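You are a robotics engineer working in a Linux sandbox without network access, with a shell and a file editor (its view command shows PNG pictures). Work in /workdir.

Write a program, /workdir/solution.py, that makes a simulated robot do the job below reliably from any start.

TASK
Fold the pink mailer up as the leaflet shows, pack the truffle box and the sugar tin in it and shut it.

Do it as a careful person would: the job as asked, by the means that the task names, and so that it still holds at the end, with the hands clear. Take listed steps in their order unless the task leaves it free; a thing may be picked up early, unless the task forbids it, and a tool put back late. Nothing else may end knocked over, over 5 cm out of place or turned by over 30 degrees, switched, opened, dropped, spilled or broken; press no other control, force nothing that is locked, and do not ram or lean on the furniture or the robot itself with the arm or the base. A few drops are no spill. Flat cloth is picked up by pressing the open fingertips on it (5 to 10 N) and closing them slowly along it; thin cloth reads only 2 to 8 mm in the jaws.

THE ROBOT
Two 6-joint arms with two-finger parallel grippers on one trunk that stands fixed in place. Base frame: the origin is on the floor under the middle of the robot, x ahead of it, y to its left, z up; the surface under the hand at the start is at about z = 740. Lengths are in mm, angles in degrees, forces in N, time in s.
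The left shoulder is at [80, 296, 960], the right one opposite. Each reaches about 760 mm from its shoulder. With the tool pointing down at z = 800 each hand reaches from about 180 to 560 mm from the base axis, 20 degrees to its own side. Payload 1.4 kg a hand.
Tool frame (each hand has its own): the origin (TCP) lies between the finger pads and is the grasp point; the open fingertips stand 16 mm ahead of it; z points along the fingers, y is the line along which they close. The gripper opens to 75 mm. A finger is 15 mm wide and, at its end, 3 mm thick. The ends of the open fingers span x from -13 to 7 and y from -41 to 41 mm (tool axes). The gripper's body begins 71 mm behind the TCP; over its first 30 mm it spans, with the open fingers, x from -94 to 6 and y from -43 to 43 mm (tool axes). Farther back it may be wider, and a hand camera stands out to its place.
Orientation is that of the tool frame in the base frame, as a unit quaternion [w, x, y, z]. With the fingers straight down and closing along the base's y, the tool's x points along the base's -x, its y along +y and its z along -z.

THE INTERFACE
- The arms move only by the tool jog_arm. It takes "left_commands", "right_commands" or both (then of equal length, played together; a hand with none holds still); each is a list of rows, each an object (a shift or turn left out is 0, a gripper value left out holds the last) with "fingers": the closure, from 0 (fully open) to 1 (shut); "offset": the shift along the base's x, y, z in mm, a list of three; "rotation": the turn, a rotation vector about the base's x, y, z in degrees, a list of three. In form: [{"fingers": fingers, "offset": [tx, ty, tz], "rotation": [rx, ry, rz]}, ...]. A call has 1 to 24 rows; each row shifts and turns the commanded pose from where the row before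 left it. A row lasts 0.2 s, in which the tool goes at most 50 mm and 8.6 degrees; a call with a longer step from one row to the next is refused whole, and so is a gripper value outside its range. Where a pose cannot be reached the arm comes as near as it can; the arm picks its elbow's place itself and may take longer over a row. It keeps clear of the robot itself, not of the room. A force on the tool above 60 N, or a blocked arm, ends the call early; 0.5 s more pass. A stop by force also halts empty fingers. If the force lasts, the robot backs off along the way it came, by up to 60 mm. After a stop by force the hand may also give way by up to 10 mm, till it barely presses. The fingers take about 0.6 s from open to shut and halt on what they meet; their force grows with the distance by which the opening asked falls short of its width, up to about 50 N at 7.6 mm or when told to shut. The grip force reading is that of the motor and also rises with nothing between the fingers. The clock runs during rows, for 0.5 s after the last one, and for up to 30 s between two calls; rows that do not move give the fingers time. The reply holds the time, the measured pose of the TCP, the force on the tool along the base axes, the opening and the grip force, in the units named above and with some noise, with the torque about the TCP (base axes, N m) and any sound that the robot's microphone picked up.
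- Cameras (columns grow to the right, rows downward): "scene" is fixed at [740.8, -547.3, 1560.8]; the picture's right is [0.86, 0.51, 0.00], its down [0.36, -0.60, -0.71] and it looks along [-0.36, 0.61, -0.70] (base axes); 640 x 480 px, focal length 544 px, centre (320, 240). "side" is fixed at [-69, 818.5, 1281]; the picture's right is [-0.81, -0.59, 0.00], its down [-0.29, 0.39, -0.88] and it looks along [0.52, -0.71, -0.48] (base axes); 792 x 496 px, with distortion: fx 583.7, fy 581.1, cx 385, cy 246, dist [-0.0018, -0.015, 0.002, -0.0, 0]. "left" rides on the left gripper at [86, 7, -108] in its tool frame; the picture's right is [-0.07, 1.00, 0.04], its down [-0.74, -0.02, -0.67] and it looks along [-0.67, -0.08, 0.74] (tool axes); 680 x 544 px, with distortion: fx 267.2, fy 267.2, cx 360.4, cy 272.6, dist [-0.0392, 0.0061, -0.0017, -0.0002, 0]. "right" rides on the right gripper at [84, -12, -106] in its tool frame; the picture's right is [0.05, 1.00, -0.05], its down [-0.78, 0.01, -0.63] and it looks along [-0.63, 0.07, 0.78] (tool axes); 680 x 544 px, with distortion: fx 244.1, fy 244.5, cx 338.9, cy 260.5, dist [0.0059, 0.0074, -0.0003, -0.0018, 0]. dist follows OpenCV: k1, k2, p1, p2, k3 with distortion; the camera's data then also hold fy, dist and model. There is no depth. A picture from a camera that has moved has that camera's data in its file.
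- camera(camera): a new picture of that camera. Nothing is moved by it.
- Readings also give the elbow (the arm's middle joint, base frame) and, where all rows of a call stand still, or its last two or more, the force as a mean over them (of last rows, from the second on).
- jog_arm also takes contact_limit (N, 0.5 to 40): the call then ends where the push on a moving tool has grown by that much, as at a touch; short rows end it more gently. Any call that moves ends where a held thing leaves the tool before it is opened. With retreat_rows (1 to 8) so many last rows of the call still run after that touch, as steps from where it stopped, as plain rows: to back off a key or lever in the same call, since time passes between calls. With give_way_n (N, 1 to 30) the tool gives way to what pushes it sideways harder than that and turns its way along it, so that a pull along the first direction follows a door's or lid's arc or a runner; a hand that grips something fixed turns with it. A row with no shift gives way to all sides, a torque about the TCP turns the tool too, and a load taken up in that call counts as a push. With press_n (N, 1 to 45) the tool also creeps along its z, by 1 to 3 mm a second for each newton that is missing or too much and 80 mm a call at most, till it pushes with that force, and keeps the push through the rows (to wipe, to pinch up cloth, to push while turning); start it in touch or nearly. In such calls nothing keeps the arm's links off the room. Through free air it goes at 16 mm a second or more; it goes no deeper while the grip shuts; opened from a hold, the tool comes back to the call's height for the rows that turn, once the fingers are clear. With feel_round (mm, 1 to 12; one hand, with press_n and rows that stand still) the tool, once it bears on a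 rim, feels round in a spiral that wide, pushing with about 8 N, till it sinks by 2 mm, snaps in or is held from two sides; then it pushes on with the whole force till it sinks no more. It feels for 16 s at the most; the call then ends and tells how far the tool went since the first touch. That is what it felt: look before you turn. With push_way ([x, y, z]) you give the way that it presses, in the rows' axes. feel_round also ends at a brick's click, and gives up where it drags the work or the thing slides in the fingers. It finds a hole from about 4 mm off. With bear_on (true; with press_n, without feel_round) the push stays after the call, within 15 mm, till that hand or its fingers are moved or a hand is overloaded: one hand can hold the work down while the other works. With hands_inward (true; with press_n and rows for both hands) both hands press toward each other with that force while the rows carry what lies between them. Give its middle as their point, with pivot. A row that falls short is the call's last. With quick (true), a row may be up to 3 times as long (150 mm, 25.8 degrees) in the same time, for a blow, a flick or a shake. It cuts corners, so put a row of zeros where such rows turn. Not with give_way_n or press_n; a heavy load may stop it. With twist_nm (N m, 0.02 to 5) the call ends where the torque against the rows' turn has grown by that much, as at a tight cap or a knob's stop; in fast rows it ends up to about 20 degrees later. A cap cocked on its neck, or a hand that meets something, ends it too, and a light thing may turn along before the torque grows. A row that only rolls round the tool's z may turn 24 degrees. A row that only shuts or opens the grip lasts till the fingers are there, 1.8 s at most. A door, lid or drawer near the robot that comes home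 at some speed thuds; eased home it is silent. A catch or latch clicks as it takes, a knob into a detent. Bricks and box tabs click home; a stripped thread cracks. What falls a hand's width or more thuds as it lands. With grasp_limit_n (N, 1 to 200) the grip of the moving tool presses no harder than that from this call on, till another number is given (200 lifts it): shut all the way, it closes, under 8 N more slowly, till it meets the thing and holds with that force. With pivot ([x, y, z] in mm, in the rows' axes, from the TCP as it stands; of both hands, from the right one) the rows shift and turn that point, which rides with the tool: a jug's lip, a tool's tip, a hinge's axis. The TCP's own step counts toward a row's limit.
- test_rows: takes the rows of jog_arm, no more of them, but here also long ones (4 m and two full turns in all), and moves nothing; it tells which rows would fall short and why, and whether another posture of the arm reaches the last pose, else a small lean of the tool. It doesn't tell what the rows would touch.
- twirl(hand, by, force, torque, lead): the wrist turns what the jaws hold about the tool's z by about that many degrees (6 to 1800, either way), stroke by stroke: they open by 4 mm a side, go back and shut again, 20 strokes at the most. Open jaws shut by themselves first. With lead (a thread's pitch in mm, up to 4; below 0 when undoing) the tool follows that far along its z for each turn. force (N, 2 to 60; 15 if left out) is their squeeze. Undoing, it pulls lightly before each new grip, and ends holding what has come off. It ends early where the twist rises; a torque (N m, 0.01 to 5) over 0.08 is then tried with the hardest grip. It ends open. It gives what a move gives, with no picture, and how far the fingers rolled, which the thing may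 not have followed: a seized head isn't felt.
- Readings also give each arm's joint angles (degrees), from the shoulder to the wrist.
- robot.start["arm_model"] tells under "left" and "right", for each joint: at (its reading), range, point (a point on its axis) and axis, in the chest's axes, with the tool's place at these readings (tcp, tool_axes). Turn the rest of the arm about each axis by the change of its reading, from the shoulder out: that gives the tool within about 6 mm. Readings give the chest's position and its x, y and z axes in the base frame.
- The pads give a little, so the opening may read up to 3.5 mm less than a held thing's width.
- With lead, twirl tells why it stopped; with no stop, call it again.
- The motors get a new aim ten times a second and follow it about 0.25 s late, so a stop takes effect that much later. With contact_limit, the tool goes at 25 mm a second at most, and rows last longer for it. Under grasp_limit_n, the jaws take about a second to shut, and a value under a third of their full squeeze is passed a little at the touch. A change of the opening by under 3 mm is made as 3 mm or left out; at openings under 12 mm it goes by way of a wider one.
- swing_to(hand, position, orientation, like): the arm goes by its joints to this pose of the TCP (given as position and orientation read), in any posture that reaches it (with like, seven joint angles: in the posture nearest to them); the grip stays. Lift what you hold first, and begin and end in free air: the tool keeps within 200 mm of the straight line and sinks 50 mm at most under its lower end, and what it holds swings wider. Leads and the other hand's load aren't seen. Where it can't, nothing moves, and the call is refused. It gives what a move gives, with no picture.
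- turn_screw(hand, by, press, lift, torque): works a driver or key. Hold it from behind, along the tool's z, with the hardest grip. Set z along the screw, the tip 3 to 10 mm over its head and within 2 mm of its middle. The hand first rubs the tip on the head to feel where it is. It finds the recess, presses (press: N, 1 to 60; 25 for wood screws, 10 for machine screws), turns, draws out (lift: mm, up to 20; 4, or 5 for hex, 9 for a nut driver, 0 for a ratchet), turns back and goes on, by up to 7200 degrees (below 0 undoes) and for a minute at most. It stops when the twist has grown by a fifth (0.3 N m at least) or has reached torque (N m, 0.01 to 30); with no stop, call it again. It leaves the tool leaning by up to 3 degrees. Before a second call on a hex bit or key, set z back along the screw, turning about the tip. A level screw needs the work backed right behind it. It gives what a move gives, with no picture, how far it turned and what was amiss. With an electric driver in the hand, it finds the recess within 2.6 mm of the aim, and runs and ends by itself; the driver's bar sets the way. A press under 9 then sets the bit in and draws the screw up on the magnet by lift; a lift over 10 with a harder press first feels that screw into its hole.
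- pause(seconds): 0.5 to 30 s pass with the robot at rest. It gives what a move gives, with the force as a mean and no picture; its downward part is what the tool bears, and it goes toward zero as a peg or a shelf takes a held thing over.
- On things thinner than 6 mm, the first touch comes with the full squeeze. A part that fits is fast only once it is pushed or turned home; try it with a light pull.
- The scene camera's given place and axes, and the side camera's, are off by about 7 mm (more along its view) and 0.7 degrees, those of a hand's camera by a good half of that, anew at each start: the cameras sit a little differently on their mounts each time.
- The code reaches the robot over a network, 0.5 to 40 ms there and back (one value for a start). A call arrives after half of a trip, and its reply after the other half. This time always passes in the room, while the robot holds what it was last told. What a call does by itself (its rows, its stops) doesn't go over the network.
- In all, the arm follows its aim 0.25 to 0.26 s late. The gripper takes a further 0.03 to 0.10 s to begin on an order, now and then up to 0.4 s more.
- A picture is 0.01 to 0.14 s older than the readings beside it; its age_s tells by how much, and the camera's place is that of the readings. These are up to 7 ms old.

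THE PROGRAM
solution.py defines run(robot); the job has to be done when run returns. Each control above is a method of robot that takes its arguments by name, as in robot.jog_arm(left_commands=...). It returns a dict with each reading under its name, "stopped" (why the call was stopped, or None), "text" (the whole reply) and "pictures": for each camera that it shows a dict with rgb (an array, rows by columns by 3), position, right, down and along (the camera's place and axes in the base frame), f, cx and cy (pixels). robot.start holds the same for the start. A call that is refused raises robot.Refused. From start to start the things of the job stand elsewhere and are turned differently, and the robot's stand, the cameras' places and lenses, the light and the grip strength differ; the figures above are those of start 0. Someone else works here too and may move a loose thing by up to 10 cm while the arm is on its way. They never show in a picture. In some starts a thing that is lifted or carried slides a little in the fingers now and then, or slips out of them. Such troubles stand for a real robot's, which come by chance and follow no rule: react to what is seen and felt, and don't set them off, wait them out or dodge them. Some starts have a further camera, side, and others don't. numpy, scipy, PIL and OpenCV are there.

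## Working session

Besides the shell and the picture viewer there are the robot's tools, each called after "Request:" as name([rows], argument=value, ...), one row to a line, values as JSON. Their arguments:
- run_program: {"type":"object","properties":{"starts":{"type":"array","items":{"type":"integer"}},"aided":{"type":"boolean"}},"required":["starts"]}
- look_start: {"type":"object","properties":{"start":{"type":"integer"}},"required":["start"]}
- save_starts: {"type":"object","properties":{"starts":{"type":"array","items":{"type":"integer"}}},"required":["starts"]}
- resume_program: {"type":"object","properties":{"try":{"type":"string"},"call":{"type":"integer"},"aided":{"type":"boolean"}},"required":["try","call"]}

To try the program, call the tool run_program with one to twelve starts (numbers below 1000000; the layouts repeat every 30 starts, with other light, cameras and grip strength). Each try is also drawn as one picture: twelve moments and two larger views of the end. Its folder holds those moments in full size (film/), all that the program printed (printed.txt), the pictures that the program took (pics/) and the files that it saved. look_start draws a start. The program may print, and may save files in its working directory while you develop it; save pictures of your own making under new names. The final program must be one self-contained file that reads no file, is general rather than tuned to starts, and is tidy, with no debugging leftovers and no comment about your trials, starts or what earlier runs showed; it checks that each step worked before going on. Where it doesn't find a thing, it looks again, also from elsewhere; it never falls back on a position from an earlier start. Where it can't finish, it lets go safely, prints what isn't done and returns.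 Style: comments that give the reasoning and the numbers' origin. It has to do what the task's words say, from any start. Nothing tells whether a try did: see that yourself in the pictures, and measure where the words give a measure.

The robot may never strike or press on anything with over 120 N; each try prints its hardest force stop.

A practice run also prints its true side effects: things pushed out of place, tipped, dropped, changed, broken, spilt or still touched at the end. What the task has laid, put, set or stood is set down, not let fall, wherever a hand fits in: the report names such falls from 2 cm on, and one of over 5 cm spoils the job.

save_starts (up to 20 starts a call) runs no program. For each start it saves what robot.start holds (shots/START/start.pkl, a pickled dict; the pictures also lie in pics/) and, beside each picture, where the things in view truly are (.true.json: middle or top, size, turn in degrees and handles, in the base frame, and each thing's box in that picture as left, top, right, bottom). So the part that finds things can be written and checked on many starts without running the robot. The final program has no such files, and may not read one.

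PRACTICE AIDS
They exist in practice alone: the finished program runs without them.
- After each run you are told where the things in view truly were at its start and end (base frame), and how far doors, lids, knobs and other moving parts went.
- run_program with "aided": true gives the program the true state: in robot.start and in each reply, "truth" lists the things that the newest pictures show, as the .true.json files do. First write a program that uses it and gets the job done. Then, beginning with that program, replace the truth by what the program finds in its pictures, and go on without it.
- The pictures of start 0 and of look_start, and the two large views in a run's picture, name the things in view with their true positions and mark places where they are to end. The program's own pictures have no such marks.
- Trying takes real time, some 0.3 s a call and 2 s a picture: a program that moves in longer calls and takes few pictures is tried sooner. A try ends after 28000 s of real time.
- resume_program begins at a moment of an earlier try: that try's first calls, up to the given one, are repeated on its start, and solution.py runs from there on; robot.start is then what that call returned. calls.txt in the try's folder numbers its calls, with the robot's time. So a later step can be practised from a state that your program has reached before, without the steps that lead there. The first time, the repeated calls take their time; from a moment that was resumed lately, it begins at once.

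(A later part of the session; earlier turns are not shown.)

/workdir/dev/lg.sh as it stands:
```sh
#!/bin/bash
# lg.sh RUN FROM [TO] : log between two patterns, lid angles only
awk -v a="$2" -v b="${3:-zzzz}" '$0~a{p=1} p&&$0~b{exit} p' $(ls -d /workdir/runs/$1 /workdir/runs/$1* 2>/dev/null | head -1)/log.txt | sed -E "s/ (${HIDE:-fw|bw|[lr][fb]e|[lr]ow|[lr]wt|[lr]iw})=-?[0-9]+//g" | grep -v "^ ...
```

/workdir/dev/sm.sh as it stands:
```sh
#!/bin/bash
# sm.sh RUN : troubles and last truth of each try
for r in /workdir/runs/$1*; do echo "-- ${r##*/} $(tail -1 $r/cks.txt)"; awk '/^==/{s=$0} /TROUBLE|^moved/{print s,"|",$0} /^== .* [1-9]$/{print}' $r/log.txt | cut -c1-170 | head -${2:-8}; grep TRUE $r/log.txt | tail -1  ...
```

Request:
run_program(starts=[60,91,93,94,65,66,67,98,69,70], aided=true)

```text
start 60: the program ran to its end; ended at 1053 s after 568 calls; force stops 0; side effects: none; picture: runs/142_start60/film.png
truly, at the start (base frame, mm): pink mailer middle [398.0, 102.0, 742.0], turned -152.0 degrees; truffle box middle [396.0, 504.0, 751.0], turned -9.0 degrees; pink mailer inside top [399.0, 98.0, 743.0], turned -152.0 degrees; sugar tin middle [481.0, -221.0, 749.0], turned 160.0 degrees; copper post middle [188.0, 619.0, 771.0], turned 62.0 degrees; copper post middle [174.0, 538.0, 771.0], turned 13.0 degrees; battery middle [398.0, -325.0, 755.0], turned -138.0 degrees; copper post middle [193.0, 719.0, 771.0], turned 41.0 degrees; battery middle [370.0, -294.0, 755.0], turned -138.0 degrees; battery rest middle [384.0, -310.0, 748.0], turned -138.0 degrees; napkin holder middle [364.0, 704.0, 755.0], turned -79.0 degrees; white globe middle [573.0, -340.0, 766.0], turned 17.0 degrees; marquee heart middle [533.0, -576.0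, 754.0], turned -105.0 degrees; copper post middle [133.0, 786.0, 771.0], turned -15.0 degrees; white globe middle [555.0, -281.0, 766.0], turned 17.0 degrees; globe holder middle [593.0, -301.0, 746.0], turned -73.0 degrees
truly, at the end (base frame, mm): pink mailer middle [416.0, -4.0, 742.0], turned -91.0 degrees; truffle box middle [449.0, -5.0, 754.0], turned -91.0 degrees; pink mailer inside top [420.0, -4.0, 743.0], turned -91.0 degrees; battery middle [370.0, -294.0, 755.0], turned -138.0 degrees; battery middle [398.0, -325.0, 755.0], turned -138.0 degrees; battery rest middle [384.0, -310.0, 748.0], turned -138.0 degrees; white globe middle [555.0, -281.0, 766.0], turned 17.0 degrees; pink mailer right wall top middle [415.0, -94.0, 809.0], turned to 91.1 degrees (shut 90.0, open 0.0); white globe middle [573.0, -340.0, 766.0], turned 17.0 degrees; pink mailer left wall top middle [417.0, 86.0, 808.0], turned to 93.8 degrees (shut 90.0, open 0.0); pink mailer right front ear middle [382.0, -94.0, 774.0], turned to 89.5 degrees (shut 90.0, open 0.0); pink mailer right outer wall middle [415.0, -97.0, 775.0], turned to 89.6 degrees (shut 90.0, open 0.0); copper post middle [174.0, 538.0, 771.0], turned 13.0 degrees; pink mailer right inner wall middle [415.0, -90.0, 776.0], turned to 88.3 degrees (shut 90.0, open 0.0); pink mailer left front ear middle [384.0, 87.0, 774.0], turned to 89.5 degrees (shut 90.0, open 0.0); pink mailer right lid wing middle [416.0, -81.0, 782.0], turned to 100.2 degrees (shut 90.0, open 0.0)
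truly, parts that move: pink mailer front wall turns from 90 (shut) to 0 (open) degrees: 0 at the start, 0 to 161.2 on the way, 89.4 at the end; pink mailer left front ear turns from 90 (shut) to 0 (open) degrees: -0 at the start, -78.4 to 150.1 on the way, 89.5 at the end; pink mailer right front ear turns from 90 (shut) to 0 (open) degrees: -0 at the start, -78.4 to 149.3 on the way, 89.5 at the end; pink mailer left outer wall turns from 90 (shut) to 0 (open) degrees: -0 at the start, -0 to 90.5 on the way, 89.6 at the end; pink mailer right lid wing turns from 90 (shut) to 0 (open) degrees: 0 at the start, 0 to 169.6 on the way, 100.2 at the end; pink mailer right outer wall turns from 90 (shut) to 0 (open) degrees: -0 at the start, -0.1 to 90.5 on the way, 89.6 at the end; pink mailer left wall top turns from 90 (shut) to 0 (open) degrees: 0 at the start, 0 to 94.9 on the way, 93.8 at the end; pink mailer back wall turns from 90 (shut) to 0 (open) degrees: -0 at the start, -0 to 91.1 on the way, 90.8 at the end
The mailer is folded, packed and shut.

start 91: the program ran to its end; ended at 1081 s after 599 calls; force stops 0; side effects: none; picture: runs/142_start91/film.png
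truly, at the start (base frame, mm): pink mailer middle [374.0, 33.0, 742.0], turned -112.0 degrees; truffle box middle [504.0, 359.0, 752.0], turned 179.0 degrees; pink mailer inside top [378.0, 31.0, 744.0], turned -112.0 degrees; sugar tin middle [428.0, -298.0, 750.0], turned -97.0 degrees; copper post middle [254.0, 591.0, 772.0], turned -5.0 degrees; copper post middle [305.0, 462.0, 772.0], turned 39.0 degrees; copper post middle [284.0, 633.0, 772.0], turned 34.0 degrees; copper post middle [254.0, 685.0, 772.0], turned -27.0 degrees; pink mailer right front ear middle [246.0, -41.0, 742.0], turned to -0.0 degrees (shut 90.0, open 0.0); napkin holder middle [491.0, 589.0, 756.0], turned -52.0 degrees; pink mailer right outer wall middle [327.0, -85.0, 742.0], turned to -0.0 degrees (shut 90.0, open 0.0); pink mailer right wall top middle [313.0, -119.0, 742.0], turned to 0.0 degrees (shut 90.0, open 0.0); pink mailer right inner wall middle [299.0, -153.0, 742.0], turned to 0.0 degrees (shut 90.0, open 0.0); pink mailer front wall middle [289.0, 67.0, 742.0], turned to 0.0 degrees (shut 90.0, open 0.0); pink mailer right back ear middle [415.0, -109.0, 742.0], turned to 0.0 degrees (shut 90.0, open 0.0); pink mailer back wall middle [460.0, -2.0, 742.0], turned to -0.0 degrees (shut 90.0, open 0.0)
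truly, at the end (base frame, mm): pink mailer middle [420.0, -1.0, 742.0], turned -91.0 degrees; truffle box middle [455.0, 1.0, 755.0], turned 89.0 degrees; sugar tin middle [406.0, -15.0, 753.0], turned -95.0 degrees; white globe middle [418.0, -408.0, 766.0], turned 20.0 degrees; copper post middle [305.0, 462.0, 772.0], turned 39.0 degrees; white globe middle [476.0, -387.0, 766.0], turned 20.0 degrees; white globe middle [439.0, -465.0, 766.0], turned 20.0 degrees; globe holder middle [457.0, -426.0, 747.0], turned -70.0 degrees; battery middle [268.0, -509.0, 756.0], turned -109.0 degrees; white globe middle [497.0, -444.0, 766.0], turned 20.0 degrees; battery middle [308.0, -523.0, 756.0], turned -109.0 degrees; battery rest middle [288.0, -516.0, 748.0], turned -109.0 degrees; pink mailer right wall top middle [418.0, -91.0, 809.0], turned to 93.6 degrees (shut 90.0, open 0.0); pink mailer left wall top middle [422.0, 89.0, 809.0], turned to 93.8 degrees (shut 90.0, open 0.0); pink mailer left front ear middle [389.0, 89.0, 775.0], turned to 89.5 degrees (shut 90.0, open 0.0); pink mailer right outer wall middle [418.0, -95.0, 776.0], turned to 89.6 degrees (shut 90.0, open 0.0)
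truly, parts that move: pink mailer right front ear turns from 90 (shut) to 0 (open) degrees: -0 at the start, -76.9 to 150.1 on the way, 89.5 at the end; pink mailer right outer wall turns from 90 (shut) to 0 (open) degrees: -0 at the start, -0 to 90.5 on the way, 89.6 at the end; pink mailer right wall top turns from 90 (shut) to 0 (open) degrees: 0 at the start, -0.2 to 94.9 on the way, 93.6 at the end; pink mailer right inner wall turns from 90 (shut) to 0 (open) degrees: 0 at the start, 0 to 122.9 on the way, 85.8 at the end; pink mailer front wall turns from 90 (shut) to 0 (open) degrees: 0 at the start, 0 to 160.8 on the way, 89.4 at the end; pink mailer right back ear turns from 90 (shut) to 0 (open) degrees: 0 at the start, 0 to 157 on the way, 89.5 at the end; pink mailer back wall turns from 90 (shut) to 0 (open) degrees: -0 at the start, -0.7 to 91.1 on the way, 90.8 at the end; pink mailer left front ear turns from 90 (shut) to 0 (open) degrees: -0 at the start, -76.9 to 149.8 on the way, 89.5 at the end
Could not pack the truffle box: a move ended early: stopped in row 6 (left hand): the held thing left the tool; the commanded pose is now the measured one.
The mailer is folded, packed and shut.

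start 93: the program ran to its end; ended at 1027 s after 568 calls; force stops 0; side effects: none; picture: runs/142_start93/film.png
truly, at the start (base frame, mm): pink mailer middle [455.0, 85.0, 743.0], turned -62.0 degrees; truffle box middle [474.0, 415.0, 752.0], turned -176.0 degrees; pink mailer inside top [458.0, 87.0, 745.0], turned -62.0 degrees; sugar tin middle [438.0, -317.0, 751.0], turned -164.0 degrees; copper post middle [371.0, 536.0, 773.0], turned -6.0 degrees; copper post middle [407.0, 597.0, 773.0], turned -18.0 degrees; copper post middle [370.0, 704.0, 773.0], turned 40.0 degrees; pink mailer right front ear middle [429.0, -60.0, 743.0], turned to -0.0 degrees (shut 90.0, open 0.0); pink mailer front wall middle [373.0, 42.0, 743.0], turned to 0.0 degrees (shut 90.0, open 0.0); copper post middle [442.0, 699.0, 773.0], turned 29.0 degrees; pink mailer right outer wall middle [515.0, -27.0, 743.0], turned to -0.0 degrees (shut 90.0, open 0.0); pink mailer right wall top middle [532.0, -59.0, 743.0], turned to 0.0 degrees (shut 90.0, open 0.0); pink mailer right inner wall middle [549.0, -91.0, 743.0], turned to 0.0 degrees (shut 90.0, open 0.0); pink mailer left front ear middle [319.0, 145.0, 743.0], turned to -0.0 degrees (shut 90.0, open 0.0); pink mailer right back ear middle [590.0, 26.0, 743.0], turned to -0.0 degrees (shut 90.0, open 0.0); pink mailer left outer wall middle [395.0, 197.0, 743.0], turned to -0.0 degrees (shut 90.0, open 0.0)
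truly, at the end (base frame, mm): pink mailer middle [433.0, -5.0, 743.0], turned -91.0 degrees; truffle box middle [468.0, -5.0, 755.0], turned 88.0 degrees; pink mailer inside top [437.0, -5.0, 745.0], turned -91.0 degrees; sugar tin middle [417.0, -19.0, 754.0], turned -164.0 degrees; battery middle [417.0, -438.0, 757.0], turned -59.0 degrees; battery middle [382.0, -460.0, 757.0], turned -59.0 degrees; battery rest middle [399.0, -449.0, 749.0], turned -59.0 degrees; copper post middle [371.0, 536.0, 773.0], turned -6.0 degrees; pink mailer right wall top middle [431.0, -96.0, 810.0], turned to 93.6 degrees (shut 90.0, open 0.0); pink mailer right front ear middle [398.0, -95.0, 776.0], turned to 89.5 degrees (shut 90.0, open 0.0); pink mailer left wall top middle [435.0, 85.0, 810.0], turned to 93.3 degrees (shut 90.0, open 0.0); white globe middle [576.0, -421.0, 768.0], turned 48.0 degrees; pink mailer right outer wall middle [431.0, -99.0, 777.0], turned to 89.6 degrees (shut 90.0, open 0.0); pink mailer left front ear middle [402.0, 86.0, 776.0], turned to 89.5 degrees (shut 90.0, open 0.0); pink mailer right inner wall middle [431.0, -92.0, 777.0], turned to 85.8 degrees (shut 90.0, open 0.0); copper post middle [407.0, 597.0, 773.0], turned -18.0 degrees
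truly, parts that move: pink mailer right front ear turns from 90 (shut) to 0 (open) degrees: -0 at the start, -76.9 to 149.9 on the way, 89.5 at the end; pink mailer front wall turns from 90 (shut) to 0 (open) degrees: 0 at the start, 0 to 160.8 on the way, 89.4 at the end; pink mailer right outer wall turns from 90 (shut) to 0 (open) degrees: -0 at the start, -0.4 to 90.5 on the way, 89.6 at the end; pink mailer right wall top turns from 90 (shut) to 0 (open) degrees: 0 at the start, 0 to 95.2 on the way, 93.6 at the end; pink mailer right inner wall turns from 90 (shut) to 0 (open) degrees: 0 at the start, 0 to 123.6 on the way, 85.8 at the end; pink mailer left front ear turns from 90 (shut) to 0 (open) degrees: -0 at the start, -76.9 to 150 on the way, 89.5 at the end; pink mailer right back ear turns from 90 (shut) to 0 (open) degrees: -0 at the start, -0 to 148 on the way, 89.5 at the end; pink mailer left outer wall turns from 90 (shut) to 0 (open) degrees: -0 at the start, -0 to 90.5 on the way, 89.6 at the end
The mailer is folded, packed and shut.

start 94: the program ran to its end; ended at 1022 s after 578 calls; force stops 0; side effects: none; picture: runs/142_start94/film.png
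truly, at the start (base frame, mm): pink mailer middle [333.0, 15.0, 734.0], turned -102.0 degrees; truffle box middle [288.0, 256.0, 743.0], turned -140.0 degrees; pink mailer inside top [337.0, 14.0, 735.0], turned -102.0 degrees; sugar tin middle [386.0, -351.0, 742.0], turned -141.0 degrees; pink mailer right inner wall middle [291.0, -180.0, 734.0], turned to 0.0 degrees (shut 90.0, open 0.0); pink mailer right wall top middle [299.0, -145.0, 734.0], turned to 0.0 degrees (shut 90.0, open 0.0); pink mailer right back ear middle [398.0, -117.0, 734.0], turned to 0.0 degrees (shut 90.0, open 0.0); pink mailer right outer wall middle [306.0, -109.0, 734.0], turned to -0.0 degrees (shut 90.0, open 0.0); pink mailer right lid wing middle [490.0, -128.0, 734.0], turned to 0.0 degrees (shut 90.0, open 0.0); pink mailer front wall middle [243.0, 35.0, 734.0], turned to 0.0 degrees (shut 90.0, open 0.0); pink mailer right front ear middle [220.0, -79.0, 734.0], turned to -0.0 degrees (shut 90.0, open 0.0); pink mailer left front ear middle [268.0, 148.0, 734.0], turned to -0.0 degrees (shut 90.0, open 0.0); pink mailer left outer wall middle [360.0, 140.0, 734.0], turned to -0.0 degrees (shut 90.0, open 0.0); pink mailer back wall middle [424.0, -4.0, 734.0], turned to -0.0 degrees (shut 90.0, open 0.0); white globe middle [500.0, -358.0, 758.0], turned -16.0 degrees; pink mailer left wall top middle [367.0, 176.0, 734.0], turned to -0.0 degrees (shut 90.0, open 0.0)
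truly, at the end (base frame, mm): pink mailer middle [423.0, -9.0, 734.0], turned -92.0 degrees; truffle box middle [457.0, -5.0, 746.0], turned 88.0 degrees; pink mailer inside top [427.0, -9.0, 735.0], turned -92.0 degrees; sugar tin middle [408.0, -20.0, 745.0], turned -54.0 degrees; battery middle [348.0, -421.0, 747.0], turned -29.0 degrees; battery middle [328.0, -457.0, 747.0], turned -29.0 degrees; battery rest middle [338.0, -439.0, 740.0], turned -29.0 degrees; white globe middle [500.0, -358.0, 758.0], turned -16.0 degrees; white globe middle [484.0, -417.0, 758.0], turned -16.0 degrees; copper post middle [195.0, 462.0, 763.0], turned -27.0 degrees; globe holder middle [522.0, -396.0, 738.0], turned -106.0 degrees; pink mailer right wall top middle [419.0, -99.0, 801.0], turned to 93.3 degrees (shut 90.0, open 0.0); white globe middle [559.0, -374.0, 758.0], turned -16.0 degrees; white globe middle [543.0, -434.0, 758.0], turned -16.0 degrees; copper post middle [172.0, 514.0, 763.0], turned 50.0 degrees; pink mailer right front ear middle [387.0, -97.0, 766.0], turned to 89.5 degrees (shut 90.0, open 0.0)
truly, parts that move: pink mailer right inner wall turns from 90 (shut) to 0 (open) degrees: 0 at the start, 0 to 123.7 on the way, 86 at the end; pink mailer right wall top turns from 90 (shut) to 0 (open) degrees: 0 at the start, -1 to 94.9 on the way, 93.3 at the end; pink mailer right back ear turns from 90 (shut) to 0 (open) degrees: 0 at the start, 0 to 153.6 on the way, 89.5 at the end; pink mailer right outer wall turns from 90 (shut) to 0 (open) degrees: -0 at the start, -0 to 90.5 on the way, 89.6 at the end; pink mailer right lid wing turns from 90 (shut) to 0 (open) degrees: 0 at the start, 0 to 170 on the way, 100.5 at the end; pink mailer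 front wall turns from 90 (shut) to 0 (open) degrees: 0 at the start, 0 to 159.9 on the way, 89.4 at the end; pink mailer right front ear turns from 90 (shut) to 0 (open) degrees: -0 at the start, -74 to 150 on the way, 89.5 at the end; pink mailer left front ear turns from 90 (shut) to 0 (open) degrees: -0 at the start, -74 to 149.2 on the way, 89.5 at the end
The mailer is folded, packed and shut.

start 65: the program ran to its end; ended at 1063 s after 595 calls; force stops 0; side effects: none; picture: runs/142_start65/film.png
truly, at the start (base frame, mm): pink mailer middle [503.0, -62.0, 736.0], turned 65.0 degrees; truffle box middle [437.0, 260.0, 746.0], turned -16.0 degrees; pink mailer inside top [500.0, -60.0, 738.0], turned 65.0 degrees; sugar tin middle [369.0, -367.0, 744.0], turned 86.0 degrees; copper post middle [359.0, 445.0, 766.0], turned -48.0 degrees; copper post middle [315.0, 547.0, 766.0], turned -1.0 degrees; copper post middle [404.0, 447.0, 766.0], turned -56.0 degrees; copper post middle [367.0, 340.0, 766.0], turned 24.0 degrees; battery middle [425.0, -589.0, 749.0], turned -136.0 degrees; battery rest middle [439.0, -603.0, 742.0], turned -136.0 degrees; battery middle [453.0, -618.0, 749.0], turned -136.0 degrees; napkin holder middle [579.0, 490.0, 750.0], turned -77.0 degrees; white globe middle [540.0, -598.0, 760.0], turned -18.0 degrees; white globe middle [558.0, -542.0, 760.0], turned -18.0 degrees; pink mailer right lid wing middle [380.0, 112.0, 736.0], turned to 0.0 degrees (shut 90.0, open 0.0); pink mailer left inner wall middle [420.0, -244.0, 736.0], turned to 0.0 degrees (shut 90.0, open 0.0)
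truly, at the end (base frame, mm): pink mailer middle [424.0, -9.0, 736.0], turned -93.0 degrees; truffle box middle [458.0, -10.0, 749.0], turned -93.0 degrees; pink mailer inside top [428.0, -9.0, 738.0], turned -93.0 degrees; sugar tin middle [410.0, -21.0, 747.0], turned 96.0 degrees; copper post middle [367.0, 340.0, 766.0], turned 24.0 degrees; copper post middle [359.0, 445.0, 766.0], turned -48.0 degrees; copper post middle [404.0, 447.0, 766.0], turned -56.0 degrees; copper post middle [315.0, 547.0, 766.0], turned -1.0 degrees; pink mailer right wall top middle [420.0, -99.0, 803.0], turned to 93.4 degrees (shut 90.0, open 0.0); pink mailer right front ear middle [387.0, -98.0, 769.0], turned to 89.5 degrees (shut 90.0, open 0.0); pink mailer right outer wall middle [419.0, -103.0, 770.0], turned to 89.6 degrees (shut 90.0, open 0.0); pink mailer left wall top middle [428.0, 81.0, 803.0], turned to 93.7 degrees (shut 90.0, open 0.0); pink mailer right inner wall middle [420.0, -95.0, 770.0], turned to 86.0 degrees (shut 90.0, open 0.0); pink mailer right lid wing middle [421.0, -87.0, 776.0], turned to 100.5 degrees (shut 90.0, open 0.0); pink mailer left front ear middle [395.0, 83.0, 769.0], turned to 89.5 degrees (shut 90.0, open 0.0); pink mailer right back ear middle [452.0, -101.0, 768.0], turned to 89.5 degrees (shut 90.0, open 0.0)
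truly, parts that move: pink mailer right lid wing turns from 90 (shut) to 0 (open) degrees: 0 at the start, 0 to 169.8 on the way, 100.5 at the end; pink mailer left inner wall turns from 90 (shut) to 0 (open) degrees: 0 at the start, 0 to 127.2 on the way, 85.7 at the end; pink mailer right back ear turns from 90 (shut) to 0 (open) degrees: -0 at the start, -0 to 163.7 on the way, 89.5 at the end; pink mailer tuck flap turns from 90 (shut) to 0 (open) degrees: -0 at the start, -0.6 to 114.8 on the way, 88.2 at the end; pink mailer lid turns from 90 (shut) to 0 (open) degrees: -0 at the start, -26 to 91.4 on the way, 91.4 at the end; pink mailer left wall top turns from 90 (shut) to 0 (open) degrees: 0 at the start, 0 to 94.8 on the way, 93.7 at the end; pink mailer left outer wall turns from 90 (shut) to 0 (open) degrees: -0 at the start, -0.1 to 90.5 on the way, 89.6 at the end; pink mailer left back ear turns from 90 (shut) to 0 (open) degrees: 0 at the start, 0 to 153.4 on the way, 89.5 at the end
The mailer is folded, packed and shut.

start 66: the program ran to its end; ended at 1021 s after 588 calls; force stops 0; side effects: none; picture: runs/142_start66/film.png
truly, at the start (base frame, mm): pink mailer middle [387.0, -35.0, 743.0], turned -115.0 degrees; truffle box middle [341.0, 320.0, 754.0], turned 141.0 degrees; pink mailer inside top [390.0, -36.0, 745.0], turned -115.0 degrees; sugar tin middle [535.0, -316.0, 751.0], turned 58.0 degrees; battery middle [340.0, -465.0, 756.0], turned -82.0 degrees; pink mailer left front ear middle [353.0, 109.0, 743.0], turned to -0.0 degrees (shut 90.0, open 0.0); battery middle [379.0, -459.0, 756.0], turned -82.0 degrees; battery rest middle [359.0, -462.0, 749.0], turned -82.0 degrees; pink mailer left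 wall top middle [455.0, 114.0, 743.0], turned to -0.0 degrees (shut 90.0, open 0.0); pink mailer left inner wall middle [470.0, 147.0, 743.0], turned to -0.0 degrees (shut 90.0, open 0.0); pink mailer left outer wall middle [440.0, 81.0, 743.0], turned to -0.0 degrees (shut 90.0, open 0.0); white globe middle [448.0, -458.0, 767.0], turned -1.0 degrees; pink mailer front wall middle [303.0, 4.0, 743.0], turned to 0.0 degrees (shut 90.0, open 0.0); white globe middle [449.0, -400.0, 767.0], turned -1.0 degrees; marquee heart middle [419.0, -692.0, 755.0], turned -64.0 degrees; white globe middle [507.0, -459.0, 767.0], turned -1.0 degrees
truly, at the end (base frame, mm): pink mailer middle [421.0, -6.0, 743.0], turned -91.0 degrees; truffle box middle [456.0, -4.0, 757.0], turned 89.0 degrees; pink mailer inside top [425.0, -6.0, 745.0], turned -91.0 degrees; sugar tin middle [406.0, -20.0, 754.0], turned 109.0 degrees; white globe middle [449.0, -400.0, 767.0], turned -1.0 degrees; battery middle [340.0, -465.0, 756.0], turned -82.0 degrees; battery middle [379.0, -459.0, 756.0], turned -82.0 degrees; copper post middle [233.0, 451.0, 773.0], turned -33.0 degrees; battery rest middle [359.0, -462.0, 749.0], turned -82.0 degrees; white globe middle [448.0, -458.0, 767.0], turned -1.0 degrees; white globe middle [508.0, -400.0, 767.0], turned -1.0 degrees; globe holder middle [478.0, -429.0, 747.0], turned -91.0 degrees; white globe middle [507.0, -459.0, 767.0], turned -1.0 degrees; pink mailer right wall top middle [419.0, -96.0, 810.0], turned to 91.2 degrees (shut 90.0, open 0.0); pink mailer right front ear middle [386.0, -96.0, 776.0], turned to 89.5 degrees (shut 90.0, open 0.0); pink mailer left wall top middle [422.0, 84.0, 810.0], turned to 93.6 degrees (shut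 90.0, open 0.0)
truly, parts that move: pink mailer left front ear turns from 90 (shut) to 0 (open) degrees: -0 at the start, -75.8 to 149.9 on the way, 89.5 at the end; pink mailer left wall top turns from 90 (shut) to 0 (open) degrees: -0 at the start, -0 to 94.8 on the way, 93.6 at the end; pink mailer left inner wall turns from 90 (shut) to 0 (open) degrees: -0 at the start, -0 to 128.4 on the way, 85.7 at the end; pink mailer left outer wall turns from 90 (shut) to 0 (open) degrees: -0 at the start, -0.5 to 90.5 on the way, 89.6 at the end; pink mailer front wall turns from 90 (shut) to 0 (open) degrees: 0 at the start, 0 to 160.5 on the way, 89.4 at the end; pink mailer right inner wall turns from 90 (shut) to 0 (open) degrees: 0 at the start, 0 to 129.2 on the way, 88.2 at the end; pink mailer right wall top turns from 90 (shut) to 0 (open) degrees: 0 at the start, 0 to 94.8 on the way, 91.2 at the end; pink mailer right back ear turns from 90 (shut) to 0 (open) degrees: 0 at the start, 0 to 154.3 on the way, 89.5 at the end
The mailer is folded, packed and shut.

start 67: the program ran to its end; ended at 1050 s after 575 calls; force stops 0; side effects: none; picture: runs/142_start67/film.png
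truly, at the start (base frame, mm): pink mailer middle [440.0, 1.0, 741.0], turned -106.0 degrees; truffle box middle [646.0, 117.0, 750.0], turned -171.0 degrees; pink mailer inside top [444.0, 0.0, 742.0], turned -106.0 degrees; sugar tin middle [593.0, -299.0, 748.0], turned -90.0 degrees; battery middle [256.0, -564.0, 754.0], turned -61.0 degrees; battery middle [220.0, -584.0, 754.0], turned -61.0 degrees; battery rest middle [237.0, -574.0, 747.0], turned -61.0 degrees; pink mailer left front ear middle [384.0, 138.0, 741.0], turned to -0.0 degrees (shut 90.0, open 0.0); white globe middle [393.0, -542.0, 765.0], turned -64.0 degrees; pink mailer front wall middle [351.0, 26.0, 741.0], turned to 0.0 degrees (shut 90.0, open 0.0); white globe middle [448.0, -515.0, 765.0], turned -64.0 degrees; white globe middle [420.0, -596.0, 765.0], turned -64.0 degrees; pink mailer left outer wall middle [475.0, 123.0, 741.0], turned to -0.0 degrees (shut 90.0, open 0.0); pink mailer left wall top middle [485.0, 158.0, 741.0], turned to -0.0 degrees (shut 90.0, open 0.0); globe holder middle [434.0, -556.0, 745.0], turned -154.0 degrees; pink mailer left inner wall middle [495.0, 193.0, 741.0], turned to -0.0 degrees (shut 90.0, open 0.0)
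truly, at the end (base frame, mm): pink mailer middle [418.0, -8.0, 741.0], turned -93.0 degrees; truffle box middle [452.0, -6.0, 753.0], turned 87.0 degrees; pink mailer inside top [422.0, -9.0, 742.0], turned -93.0 degrees; sugar tin middle [403.0, -23.0, 751.0], turned -93.0 degrees; copper post middle [457.0, 350.0, 770.0], turned 12.0 degrees; white globe middle [448.0, -515.0, 765.0], turned -64.0 degrees; white globe middle [393.0, -542.0, 765.0], turned -64.0 degrees; copper post middle [452.0, 522.0, 770.0], turned -7.0 degrees; pink mailer right wall top middle [413.0, -99.0, 808.0], turned to 91.7 degrees (shut 90.0, open 0.0); pink mailer right front ear middle [381.0, -97.0, 773.0], turned to 89.5 degrees (shut 90.0, open 0.0); pink mailer right outer wall middle [413.0, -102.0, 775.0], turned to 89.6 degrees (shut 90.0, open 0.0); battery middle [256.0, -564.0, 754.0], turned -61.0 degrees; pink mailer left wall top middle [422.0, 82.0, 808.0], turned to 93.7 degrees (shut 90.0, open 0.0); pink mailer right inner wall middle [414.0, -95.0, 775.0], turned to 87.7 degrees (shut 90.0, open 0.0); pink mailer right lid wing middle [415.0, -86.0, 781.0], turned to 99.7 degrees (shut 90.0, open 0.0); globe holder middle [434.0, -556.0, 745.0], turned -154.0 degrees
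truly, parts that move: pink mailer left front ear turns from 90 (shut) to 0 (open) degrees: -0 at the start, -77.8 to 149.5 on the way, 89.5 at the end; pink mailer front wall turns from 90 (shut) to 0 (open) degrees: 0 at the start, 0 to 161.1 on the way, 89.4 at the end; pink mailer left outer wall turns from 90 (shut) to 0 (open) degrees: -0 at the start, -1.6 to 90.4 on the way, 89.6 at the end; pink mailer left wall top turns from 90 (shut) to 0 (open) degrees: -0 at the start, -0 to 94.8 on the way, 93.7 at the end; pink mailer left inner wall turns from 90 (shut) to 0 (open) degrees: -0 at the start, -0 to 122.6 on the way, 85.7 at the end; pink mailer right inner wall turns from 90 (shut) to 0 (open) degrees: 0 at the start, 0 to 122.8 on the way, 87.7 at the end; pink mailer right wall top turns from 90 (shut) to 0 (open) degrees: 0 at the start, -0.2 to 94.9 on the way, 91.7 at the end; pink mailer right outer wall turns from 90 (shut) to 0 (open) degrees: -0 at the start, -0 to 90.5 on the way, 89.6 at the end
The mailer is folded, packed and shut.

start 98: the program ran to its end; ended at 996 s after 516 calls; force stops 1, the hardest at 60 N; side effects: none; picture: runs/142_start98/film.png
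truly, at the start (base frame, mm): pink mailer middle [457.0, 134.0, 751.0], turned -134.0 degrees; truffle box middle [577.0, 418.0, 761.0], turned 91.0 degrees; pink mailer inside top [460.0, 131.0, 753.0], turned -134.0 degrees; sugar tin middle [398.0, -199.0, 760.0], turned 113.0 degrees; pink mailer right inner wall middle [317.0, -9.0, 751.0], turned to 0.0 degrees (shut 90.0, open 0.0); pink mailer right wall top middle [342.0, 17.0, 751.0], turned to 0.0 degrees (shut 90.0, open 0.0); pink mailer right outer wall middle [368.0, 43.0, 751.0], turned to -0.0 degrees (shut 90.0, open 0.0); copper post middle [355.0, 534.0, 781.0], turned 32.0 degrees; pink mailer right front ear middle [311.0, 115.0, 751.0], turned to -0.0 degrees (shut 90.0, open 0.0); pink mailer right back ear middle [441.0, -13.0, 751.0], turned to 0.0 degrees (shut 90.0, open 0.0); copper post middle [319.0, 635.0, 781.0], turned -12.0 degrees; pink mailer right lid wing middle [513.0, -71.0, 751.0], turned to 0.0 degrees (shut 90.0, open 0.0); copper post middle [383.0, 684.0, 781.0], turned 12.0 degrees; pink mailer front wall middle [391.0, 198.0, 751.0], turned to 0.0 degrees (shut 90.0, open 0.0); pink mailer back wall middle [523.0, 69.0, 751.0], turned to -0.0 degrees (shut 90.0, open 0.0); copper post middle [346.0, 745.0, 781.0], turned -11.0 degrees
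truly, at the end (base frame, mm): pink mailer middle [428.0, -8.0, 751.0], turned -94.0 degrees; truffle box middle [577.0, 418.0, 761.0], turned 91.0 degrees; pink mailer inside top [432.0, -9.0, 753.0], turned -94.0 degrees; sugar tin middle [394.0, -439.0, 760.0], turned 53.0 degrees; battery middle [308.0, -368.0, 765.0], turned -119.0 degrees; battery middle [343.0, -387.0, 765.0], turned -119.0 degrees; battery rest middle [325.0, -378.0, 757.0], turned -119.0 degrees; white globe middle [447.0, -357.0, 775.0], turned 28.0 degrees; white globe middle [475.0, -409.0, 775.0], turned 28.0 degrees; white globe middle [499.0, -329.0, 775.0], turned 28.0 degrees; globe holder middle [487.0, -369.0, 756.0], turned -62.0 degrees; copper post middle [355.0, 534.0, 781.0], turned 32.0 degrees; white globe middle [527.0, -381.0, 775.0], turned 28.0 degrees; pink mailer left wall top middle [437.0, 136.0, 799.0], turned to 40.7 degrees (shut 90.0, open 0.0); pink mailer right lid wing middle [485.0, -119.0, 876.0], turned to 0.6 degrees (shut 90.0, open 0.0); pink mailer left inner wall middle [435.0, 109.0, 819.0], turned to 66.6 degrees (shut 90.0, open 0.0)
truly, parts that move: pink mailer right inner wall turns from 90 (shut) to 0 (open) degrees: 0 at the start, 0 to 121.5 on the way, 92.1 at the end; pink mailer right wall top turns from 90 (shut) to 0 (open) degrees: 0 at the start, 0 to 94.9 on the way, 87.3 at the end; pink mailer right outer wall turns from 90 (shut) to 0 (open) degrees: -0 at the start, -0 to 90.4 on the way, 89.6 at the end; pink mailer right front ear turns from 90 (shut) to 0 (open) degrees: -0 at the start, -72.1 to 149.2 on the way, 89.5 at the end; pink mailer right back ear turns from 90 (shut) to 0 (open) degrees: 0 at the start, 0 to 156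 on the way, 89.5 at the end; pink mailer right lid wing turns from 90 (shut) to 0 (open) degrees: 0 at the start, 0 to 0.6 on the way, 0.6 at the end; pink mailer front wall turns from 90 (shut) to 0 (open) degrees: 0 at the start, 0 to 159.3 on the way, 89 at the end; pink mailer back wall turns from 90 (shut) to 0 (open) degrees: -0 at the start, -0 to 88.2 on the way, 87.5 at the end
Could not close the left side: a move ended early: stopped in row 15 (left hand): the force on the tool passed its limit at 60 N (the readings are from after the stop); the commanded pose is now the measured one.
Could not close the left side: the left wall has not rolled in.
Could not close the left side: the left wall has not rolled in.
Could not close the left side: the left wall has not rolled in.
Could not close the left side: the left wall has not rolled in.
Giving up: 5 attempts to close the left side have failed. Not done: close the left side, pack the truffle box, pack the sugar tin, fold the right lid wing, fold the left lid wing, fold the tuck flap, tuck in the lid, press home the lid.

start 69: the program ran to its end; ended at 1038 s after 572 calls; force stops 0; side effects: none; picture: runs/142_start69/film.png
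truly, at the start (base frame, mm): pink mailer middle [402.0, 175.0, 737.0], turned -89.0 degrees; truffle box middle [463.0, 534.0, 746.0], turned -143.0 degrees; pink mailer inside top [406.0, 176.0, 738.0], turned -89.0 degrees; sugar tin middle [576.0, -143.0, 744.0], turned 86.0 degrees; battery middle [527.0, -389.0, 750.0], turned -110.0 degrees; copper post middle [277.0, 581.0, 766.0], turned 40.0 degrees; battery rest middle [546.0, -396.0, 743.0], turned -110.0 degrees; battery middle [566.0, -403.0, 750.0], turned -110.0 degrees; copper post middle [203.0, 661.0, 766.0], turned 5.0 degrees; copper post middle [218.0, 725.0, 766.0], turned 30.0 degrees; white globe middle [635.0, -288.0, 761.0], turned -10.0 degrees; copper post middle [174.0, 756.0, 766.0], turned -40.0 degrees; white globe middle [646.0, -228.0, 761.0], turned -10.0 degrees; pink mailer left inner wall middle [398.0, 376.0, 737.0], turned to 0.0 degrees (shut 90.0, open 0.0); pink mailer left front ear middle [309.0, 290.0, 737.0], turned to -0.0 degrees (shut 90.0, open 0.0); white globe middle [695.0, -299.0, 761.0], turned -10.0 degrees
truly, at the end (base frame, mm): pink mailer middle [416.0, 0.0, 737.0], turned -90.0 degrees; truffle box middle [449.0, 3.0, 749.0], turned 90.0 degrees; pink mailer inside top [420.0, -1.0, 738.0], turned -90.0 degrees; sugar tin middle [398.0, -15.0, 747.0], turned 106.0 degrees; battery middle [527.0, -389.0, 750.0], turned -110.0 degrees; pink mailer left wall top middle [417.0, 90.0, 804.0], turned to 93.6 degrees (shut 90.0, open 0.0); pink mailer right wall top middle [416.0, -91.0, 804.0], turned to 91.4 degrees (shut 90.0, open 0.0); battery rest middle [546.0, -396.0, 743.0], turned -110.0 degrees; copper post middle [277.0, 581.0, 766.0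], turned 40.0 degrees; pink mailer left front ear middle [384.0, 90.0, 769.0], turned to 89.5 degrees (shut 90.0, open 0.0); pink mailer right front ear middle [383.0, -90.0, 769.0], turned to 89.5 degrees (shut 90.0, open 0.0); battery middle [566.0, -403.0, 750.0], turned -110.0 degrees; pink mailer left outer wall middle [417.0, 93.0, 771.0], turned to 89.6 degrees (shut 90.0, open 0.0); pink mailer right outer wall middle [416.0, -94.0, 771.0], turned to 89.6 degrees (shut 90.0, open 0.0); pink mailer left inner wall middle [417.0, 86.0, 770.0], turned to 85.8 degrees (shut 90.0, open 0.0); pink mailer right inner wall middle [416.0, -87.0, 771.0], turned to 88.0 degrees (shut 90.0, open 0.0)
truly, parts that move: pink mailer left inner wall turns from 90 (shut) to 0 (open) degrees: 0 at the start, -0.1 to 128 on the way, 85.8 at the end; pink mailer left front ear turns from 90 (shut) to 0 (open) degrees: -0 at the start, -75.8 to 150.1 on the way, 89.5 at the end; pink mailer left wall top turns from 90 (shut) to 0 (open) degrees: -0 at the start, -0.2 to 95 on the way, 93.6 at the end; pink mailer left outer wall turns from 90 (shut) to 0 (open) degrees: -0 at the start, -0 to 90.6 on the way, 89.6 at the end; pink mailer left back ear turns from 90 (shut) to 0 (open) degrees: 0 at the start, 0 to 160.5 on the way, 89.5 at the end; pink mailer front wall turns from 90 (shut) to 0 (open) degrees: 0 at the start, 0 to 160.5 on the way, 89.5 at the end; pink mailer back wall turns from 90 (shut) to 0 (open) degrees: -0 at the start, -1.1 to 91.1 on the way, 90.8 at the end; pink mailer left lid wing turns from 90 (shut) to 0 (open) degrees: 0 at the start, 0 to 172 on the way, 101.8 at the end
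The mailer is folded, packed and shut.

start 70: the program ran to its end; ended at 1042 s after 581 calls; force stops 0; side effects: none; picture: runs/142_start70/film.png
truly, at the start (base frame, mm): pink mailer middle [388.0, 170.0, 739.0], turned -84.0 degrees; truffle box middle [535.0, 441.0, 747.0], turned -115.0 degrees; pink mailer inside top [392.0, 171.0, 740.0], turned -84.0 degrees; sugar tin middle [396.0, -201.0, 747.0], turned -57.0 degrees; copper post middle [195.0, 621.0, 768.0], turned 13.0 degrees; copper post middle [171.0, 581.0, 768.0], turned 64.0 degrees; battery middle [456.0, -418.0, 752.0], turned -101.0 degrees; copper post middle [210.0, 696.0, 768.0], turned 10.0 degrees; battery middle [497.0, -426.0, 752.0], turned -101.0 degrees; battery rest middle [476.0, -422.0, 745.0], turned -101.0 degrees; copper post middle [218.0, 763.0, 768.0], turned -12.0 degrees; napkin holder middle [398.0, 725.0, 752.0], turned -89.0 degrees; white globe middle [588.0, -314.0, 763.0], turned 23.0 degrees; white globe middle [612.0, -371.0, 763.0], turned 23.0 degrees; globe holder middle [628.0, -330.0, 743.0], turned -67.0 degrees; pink mailer left inner wall middle [368.0, 370.0, 739.0], turned to -0.0 degrees (shut 90.0, open 0.0)
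truly, at the end (base frame, mm): pink mailer middle [425.0, 2.0, 739.0], turned -89.0 degrees; truffle box middle [460.0, 6.0, 750.0], turned 91.0 degrees; pink mailer inside top [429.0, 2.0, 740.0], turned -89.0 degrees; sugar tin middle [409.0, -10.0, 750.0], turned -53.0 degrees; battery middle [456.0, -418.0, 752.0], turned -101.0 degrees; battery rest middle [476.0, -422.0, 745.0], turned -101.0 degrees; battery middle [497.0, -426.0, 752.0], turned -101.0 degrees; pink mailer left wall top middle [424.0, 92.0, 805.0], turned to 93.8 degrees (shut 90.0, open 0.0); pink mailer right wall top middle [426.0, -88.0, 806.0], turned to 93.6 degrees (shut 90.0, open 0.0); pink mailer left front ear middle [391.0, 92.0, 771.0], turned to 89.5 degrees (shut 90.0, open 0.0); white globe middle [588.0, -314.0, 763.0], turned 23.0 degrees; pink mailer left outer wall middle [424.0, 96.0, 772.0], turned to 89.6 degrees (shut 90.0, open 0.0); pink mailer right front ear middle [393.0, -88.0, 771.0], turned to 89.5 degrees (shut 90.0, open 0.0); pink mailer left inner wall middle [424.0, 89.0, 772.0], turned to 85.6 degrees (shut 90.0, open 0.0); pink mailer right outer wall middle [426.0, -91.0, 772.0], turned to 89.6 degrees (shut 90.0, open 0.0); pink mailer left lid wing middle [426.0, 79.0, 779.0], turned to 101.9 degrees (shut 90.0, open 0.0)
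truly, parts that move: pink mailer left inner wall turns from 90 (shut) to 0 (open) degrees: -0 at the start, -0 to 123.1 on the way, 85.6 at the end; pink mailer left wall top turns from 90 (shut) to 0 (open) degrees: -0 at the start, -0 to 95.2 on the way, 93.8 at the end; pink mailer left outer wall turns from 90 (shut) to 0 (open) degrees: -0 at the start, -0 to 90.5 on the way, 89.6 at the end; pink mailer left front ear turns from 90 (shut) to 0 (open) degrees: -0 at the start, -77 to 149.9 on the way, 89.5 at the end; pink mailer left back ear turns from 90 (shut) to 0 (open) degrees: 0 at the start, 0 to 156.2 on the way, 89.5 at the end; pink mailer front wall turns from 90 (shut) to 0 (open) degrees: 0 at the start, 0 to 160.8 on the way, 89.4 at the end; pink mailer back wall turns from 90 (shut) to 0 (open) degrees: -0 at the start, -2.6 to 91.1 on the way, 90.8 at the end; pink mailer left lid wing turns from 90 (shut) to 0 (open) degrees: 0 at the start, 0 to 172 on the way, 101.9 at the end
not done: fold the front wall fw=83 lfe=-47 rfe=-47
The mailer is folded, packed and shut.
```

```bash
cd /workdir; for r in $(ls runs | grep ^142_); do dev/sm.sh $r | cut -c1-200; done
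```

```text
-- 142_start60 til 564 1038
 #564 TRUE [416, -4, 742] -91 fw=89 l=92 tf=88 lfe=90 lbe=90 low=90 lwt=94 liw=86 llw=102 rfe=90 rwt=91 riw=88 rlw=100
-- 142_start65 til 591 1049
 #591 TRUE [424, -9, 736] -93 fw=89 l=91 tf=88 lfe=90 low=90 lwt=94 liw=86 llw=100 rfe=90 rwt=93 riw=86 rlw=100
-- 142_start66 til 584 1006
== lift the left inner wall 0 | moved truffle box [414.7 318.3 752. ] [474.8 266.5 751. ]
 #584 TRUE [421, -6, 743] -91 fw=89 l=92 tf=88 lfe=90 low=90 lwt=94 liw=86 llw=102 rfe=90 rwt=91 riw=88 rlw=100
-- 142_start67 til 571 1035
 #571 TRUE [418, -8, 741] -93 fw=89 l=92 tf=88 lfe=90 low=90 lwt=94 liw=86 llw=101 rfe=90 rwt=92 riw=88 rlw=100
-- 142_start69 til 568 1024
 #568 TRUE [416, 0, 737] -90 fw=90 l=92 tf=88 lfe=90 lbe=90 low=90 lwt=94 liw=86 llw=102 rfe=90 rwt=91 rlw=99
-- 142_start70 til 577 1028
== fold the front wall 1
 #577 TRUE [425, 2, 739] -89 fw=89 l=92 tf=88 lfe=90 lbe=90 low=90 lwt=94 liw=86 llw=102 rfe=90 rwt=94 rlw=101
-- 142_start91 til 595 1067
== pack the truffle box 0 | TROUBLE a move ended early: stopped in row 6 (left hand): the held thing left the tool; the commanded pose is now the measured one pack set_up
== pack the truffle box 1
 #595 TRUE [420, -1, 742] -91 fw=89 l=92 tf=88 lfe=90 low=90 lwt=94 liw=86 llw=99 rfe=90 row=90 rwt=94 riw=86 rlw=99
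-- 142_start93 til 564 1013
 #564 TRUE [433, -5, 743] -91 fw=89 l=92 tf=88 lfe=90 low=90 lwt=93 liw=86 llw=101 rfe=90 rwt=94 riw=86 rlw=98
-- 142_start94 til 574 1007
 #574 TRUE [423, -9, 734] -92 fw=89 l=92 tf=88 lfe=90 low=90 lwt=94 liw=86 llw=101 rfe=90 rwt=93 riw=86 rlw=100
-- 142_start98 crs 366 658
== close the left side 0 | TROUBLE a move ended early: stopped in row 15 (left hand): the force on the tool passed its limit at 60 N (the readings are from after the stop
== close the left side 1
== close the left side 1 | TROUBLE the left wall has not rolled in go run do_job act close_side latch_side
== close the left side 2
== close the left side 2 | TROUBLE the left wall has not rolled in go run do_job act close_side latch_side
== close the left side 3
== close the left side 3 | TROUBLE the left wall has not rolled in go run do_job act close_side latch_side
== close the left side 4
 #499 TRUE [428, -9, 751] -94 lfe=90 lbe=93 low=47 lwt=43 liw=78 rfe=90 rbe=90 row=90 rwt=88 riw=92
```

```bash
cd /workdir/dev; ./lg.sh 142_start98 "close the left" | head -80; cat ../runs/142_start98/cks.txt
```

```text
== close the left side 0
#371 look lr [421.4 7.2] -90.6(+0)
 #372 near r [98.5 -46.2 96.2] err [3.7 -6.4 -3.7] push [0.4 0.7 1.4] w 43.6
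 #373 hold r [91.6 -31.6 70.8] err [0.5 -2.6 -1.2] push [0.7 0.5 -2.4] w 8.8
 #374 hold r [91.5 -29.8 72.8] err [0.3 -0.7 0.8] push [0.3 0.2 -12.3] w 8.8
 #376 l [-86.5 5.2 17.4] err [-0.4 -0.8 -1.5] push [0.3 0.7 -1.9] w 8.5
 #377 TRUE [428, 9, 751] -92
 #380 TRUE [428, 8, 751] -92
 #382 l [-67.4 -43.7 63.6] err [1.9 -5.7 -4.9] push [2.3 6.1 -45.9] w 14.8
 #383 TRUE [429, 9, 752] -93
 #384 l [-85.2 -42.9 64.2] err [1.8 -4.9 -4.3] push [2.5 5.7 -48. ] w 14.6
 #385 TRUE [429, 9, 752] -93
stopped in row 3 (left hand): the held thing left the tool; the commanded pose is now the measured one [1.2, -1.4, 1.8] [0.8, 0.9, -1.6]
 #389 TRUE [432, 8, 752] -93
stopped in row 15 (left hand): the force on the tool passed its limit at 60 N (the readings are from after the stop); the commanded pose is now the me
TROUBLE a move ended early: stopped in row 15 (left hand): the force on the tool passed its limit at 60 N (the readings are from after the stop); the 
 #392 TRUE [435, 6, 753] -93 1
#405 look lr [425.8 5.2] -90.5(-0)(+0)(-0)(+1)
== close the left side 1
#410 look lr [425.3 4.4] -90.3(-1)
 #411 near r [93.5 -40.6 100.5] err [-1.3 -0.9 0.6] push [0.2 0.4 -0.5] w 43.7
 #412 hold r [95. -33.6 72.9] err [-1.1 -0.4 0.9] push [0.1 0.7 -3.8] w 8.8
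 #413 hold r [94.2 -32.5 74.4] err [-1.8 0.6 2.4] push [0.2 0.2 -13.2] w 8.8
 #414 l [-59.5 54.1 63.4] err [26.6 48.1 44.6] push [-0.4 -3.4 -6.4] w 0.0
 #415 TRUE [433, 0, 751] -92
TROUBLE the left wall has not rolled in go run do_job act close_side latch_side
 #416 TRUE [433, 0, 751] -92
#429 look lr [430.5 0.5] -91.6(-0)(+0)(-1)(+0)
== close the left side 2
#434 look lr [430.3 -0.2] -91.4(-1)
 #435 near r [95.1 -41.2 100.2] err [0.3 -1.4 0.3] push [0.3 0.2 0.1] w 43.7
 #436 hold r [93.9 -31.5 74. ] err [-0.6 1.1 2. ] push [0.3 -0.2 -3.3] w 8.8
 #437 hold r [93.3 -29.9 75.9] err [-1.2 2.7 3.9] push [0.1 -0.7 -12.9] w 8.8
 #439 l [-61.7 54.1 67.5] err [24.4 48.1 48.6] push [0.7 -0.8 -8.7] w 0.0
 #440 TRUE [443, -6, 751] -95
TROUBLE the left wall has not rolled in go run do_job act close_side latch_side
 #441 TRUE [443, -6, 751] -95
#454 look lr [440.6 -3.8] -94.1(-0)(+0)(+0)(+0)
route [(array([418., 0.]), -90)]
#457 look r [439.9 -3.5] -94.1
#463 look r [414.4 -0.7] -90.9(+0)
== close the left side 3
#468 look lr [413.3 -1.4] -90.6(+0)
 #469 near r [93.9 -40. 101.6] err [-0.9 -0.2 1.7] push [0.2 0.7 -0.8] w 43.6
 #470 hold r [96.3 -34.4 72.6] err [0.5 -0.6 0.6] push [0.2 0.1 -3.1] w 8.8
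 #471 hold r [94.7 -33.7 73.9] err [-1. 0. 1.9] push [0.2 -0.1 -13. ] w 8.8
 #473 l [-59.6 55.8 64.3] err [26.6 49.8 45.4] push [0.2 -2.5 -6.6] w 0.0
 #474 TRUE [422, -7, 751] -93
TROUBLE the left wall has not rolled in go run do_job act close_side latch_side
 #475 TRUE [422, -7, 751] -93
#488 look lr [420.9 -6. ] -92.5(-0)(+0)(-1)(+1)
== close the left side 4
#493 look lr [420.5 -7.2] -92.4(-1)
 #494 near r [95.5 -39.6 100.7] err [0.7 0.2 0.8] push [0.3 -0.1 0.3] w 43.7
 #495 hold r [93.5 -32.4 73.2] err [-0.6 1.7 1.2] push [0.3 -0.2 -2.8] w 8.8
 #496 hold r [93.1 -30.3 75.3] err [-1. 3.8 3.3] push [0. -0.4 -12.6] w 8.8
 #497 l [-61.5 53.7 64.5] err [24.7 47.7 45.6] push [-0.1 -2.1 -6.3] w 0.0
 #498 TRUE [428, -9, 751] -94
TROUBLE the left wall has not rolled in go run do_job act close_side latch_side
 #499 TRUE [428, -9, 751] -94
#512 look lr [426.1 -8.5] -93.9(-0)(+0)(-1)(+1)
TROUBLE 5 attempts to close the left side have failed <module> run main go run do_job
cal 61 115
llbe 99 179
flbe 116 205
lrbe 135 233
frbe 152 259
lfw 174 292
ffw 194 333
flfe 214 378
frfe 234 418
lliw 252 451
lriw 271 485
rlow 292 522
rrow 313 564
crs 366 658
```

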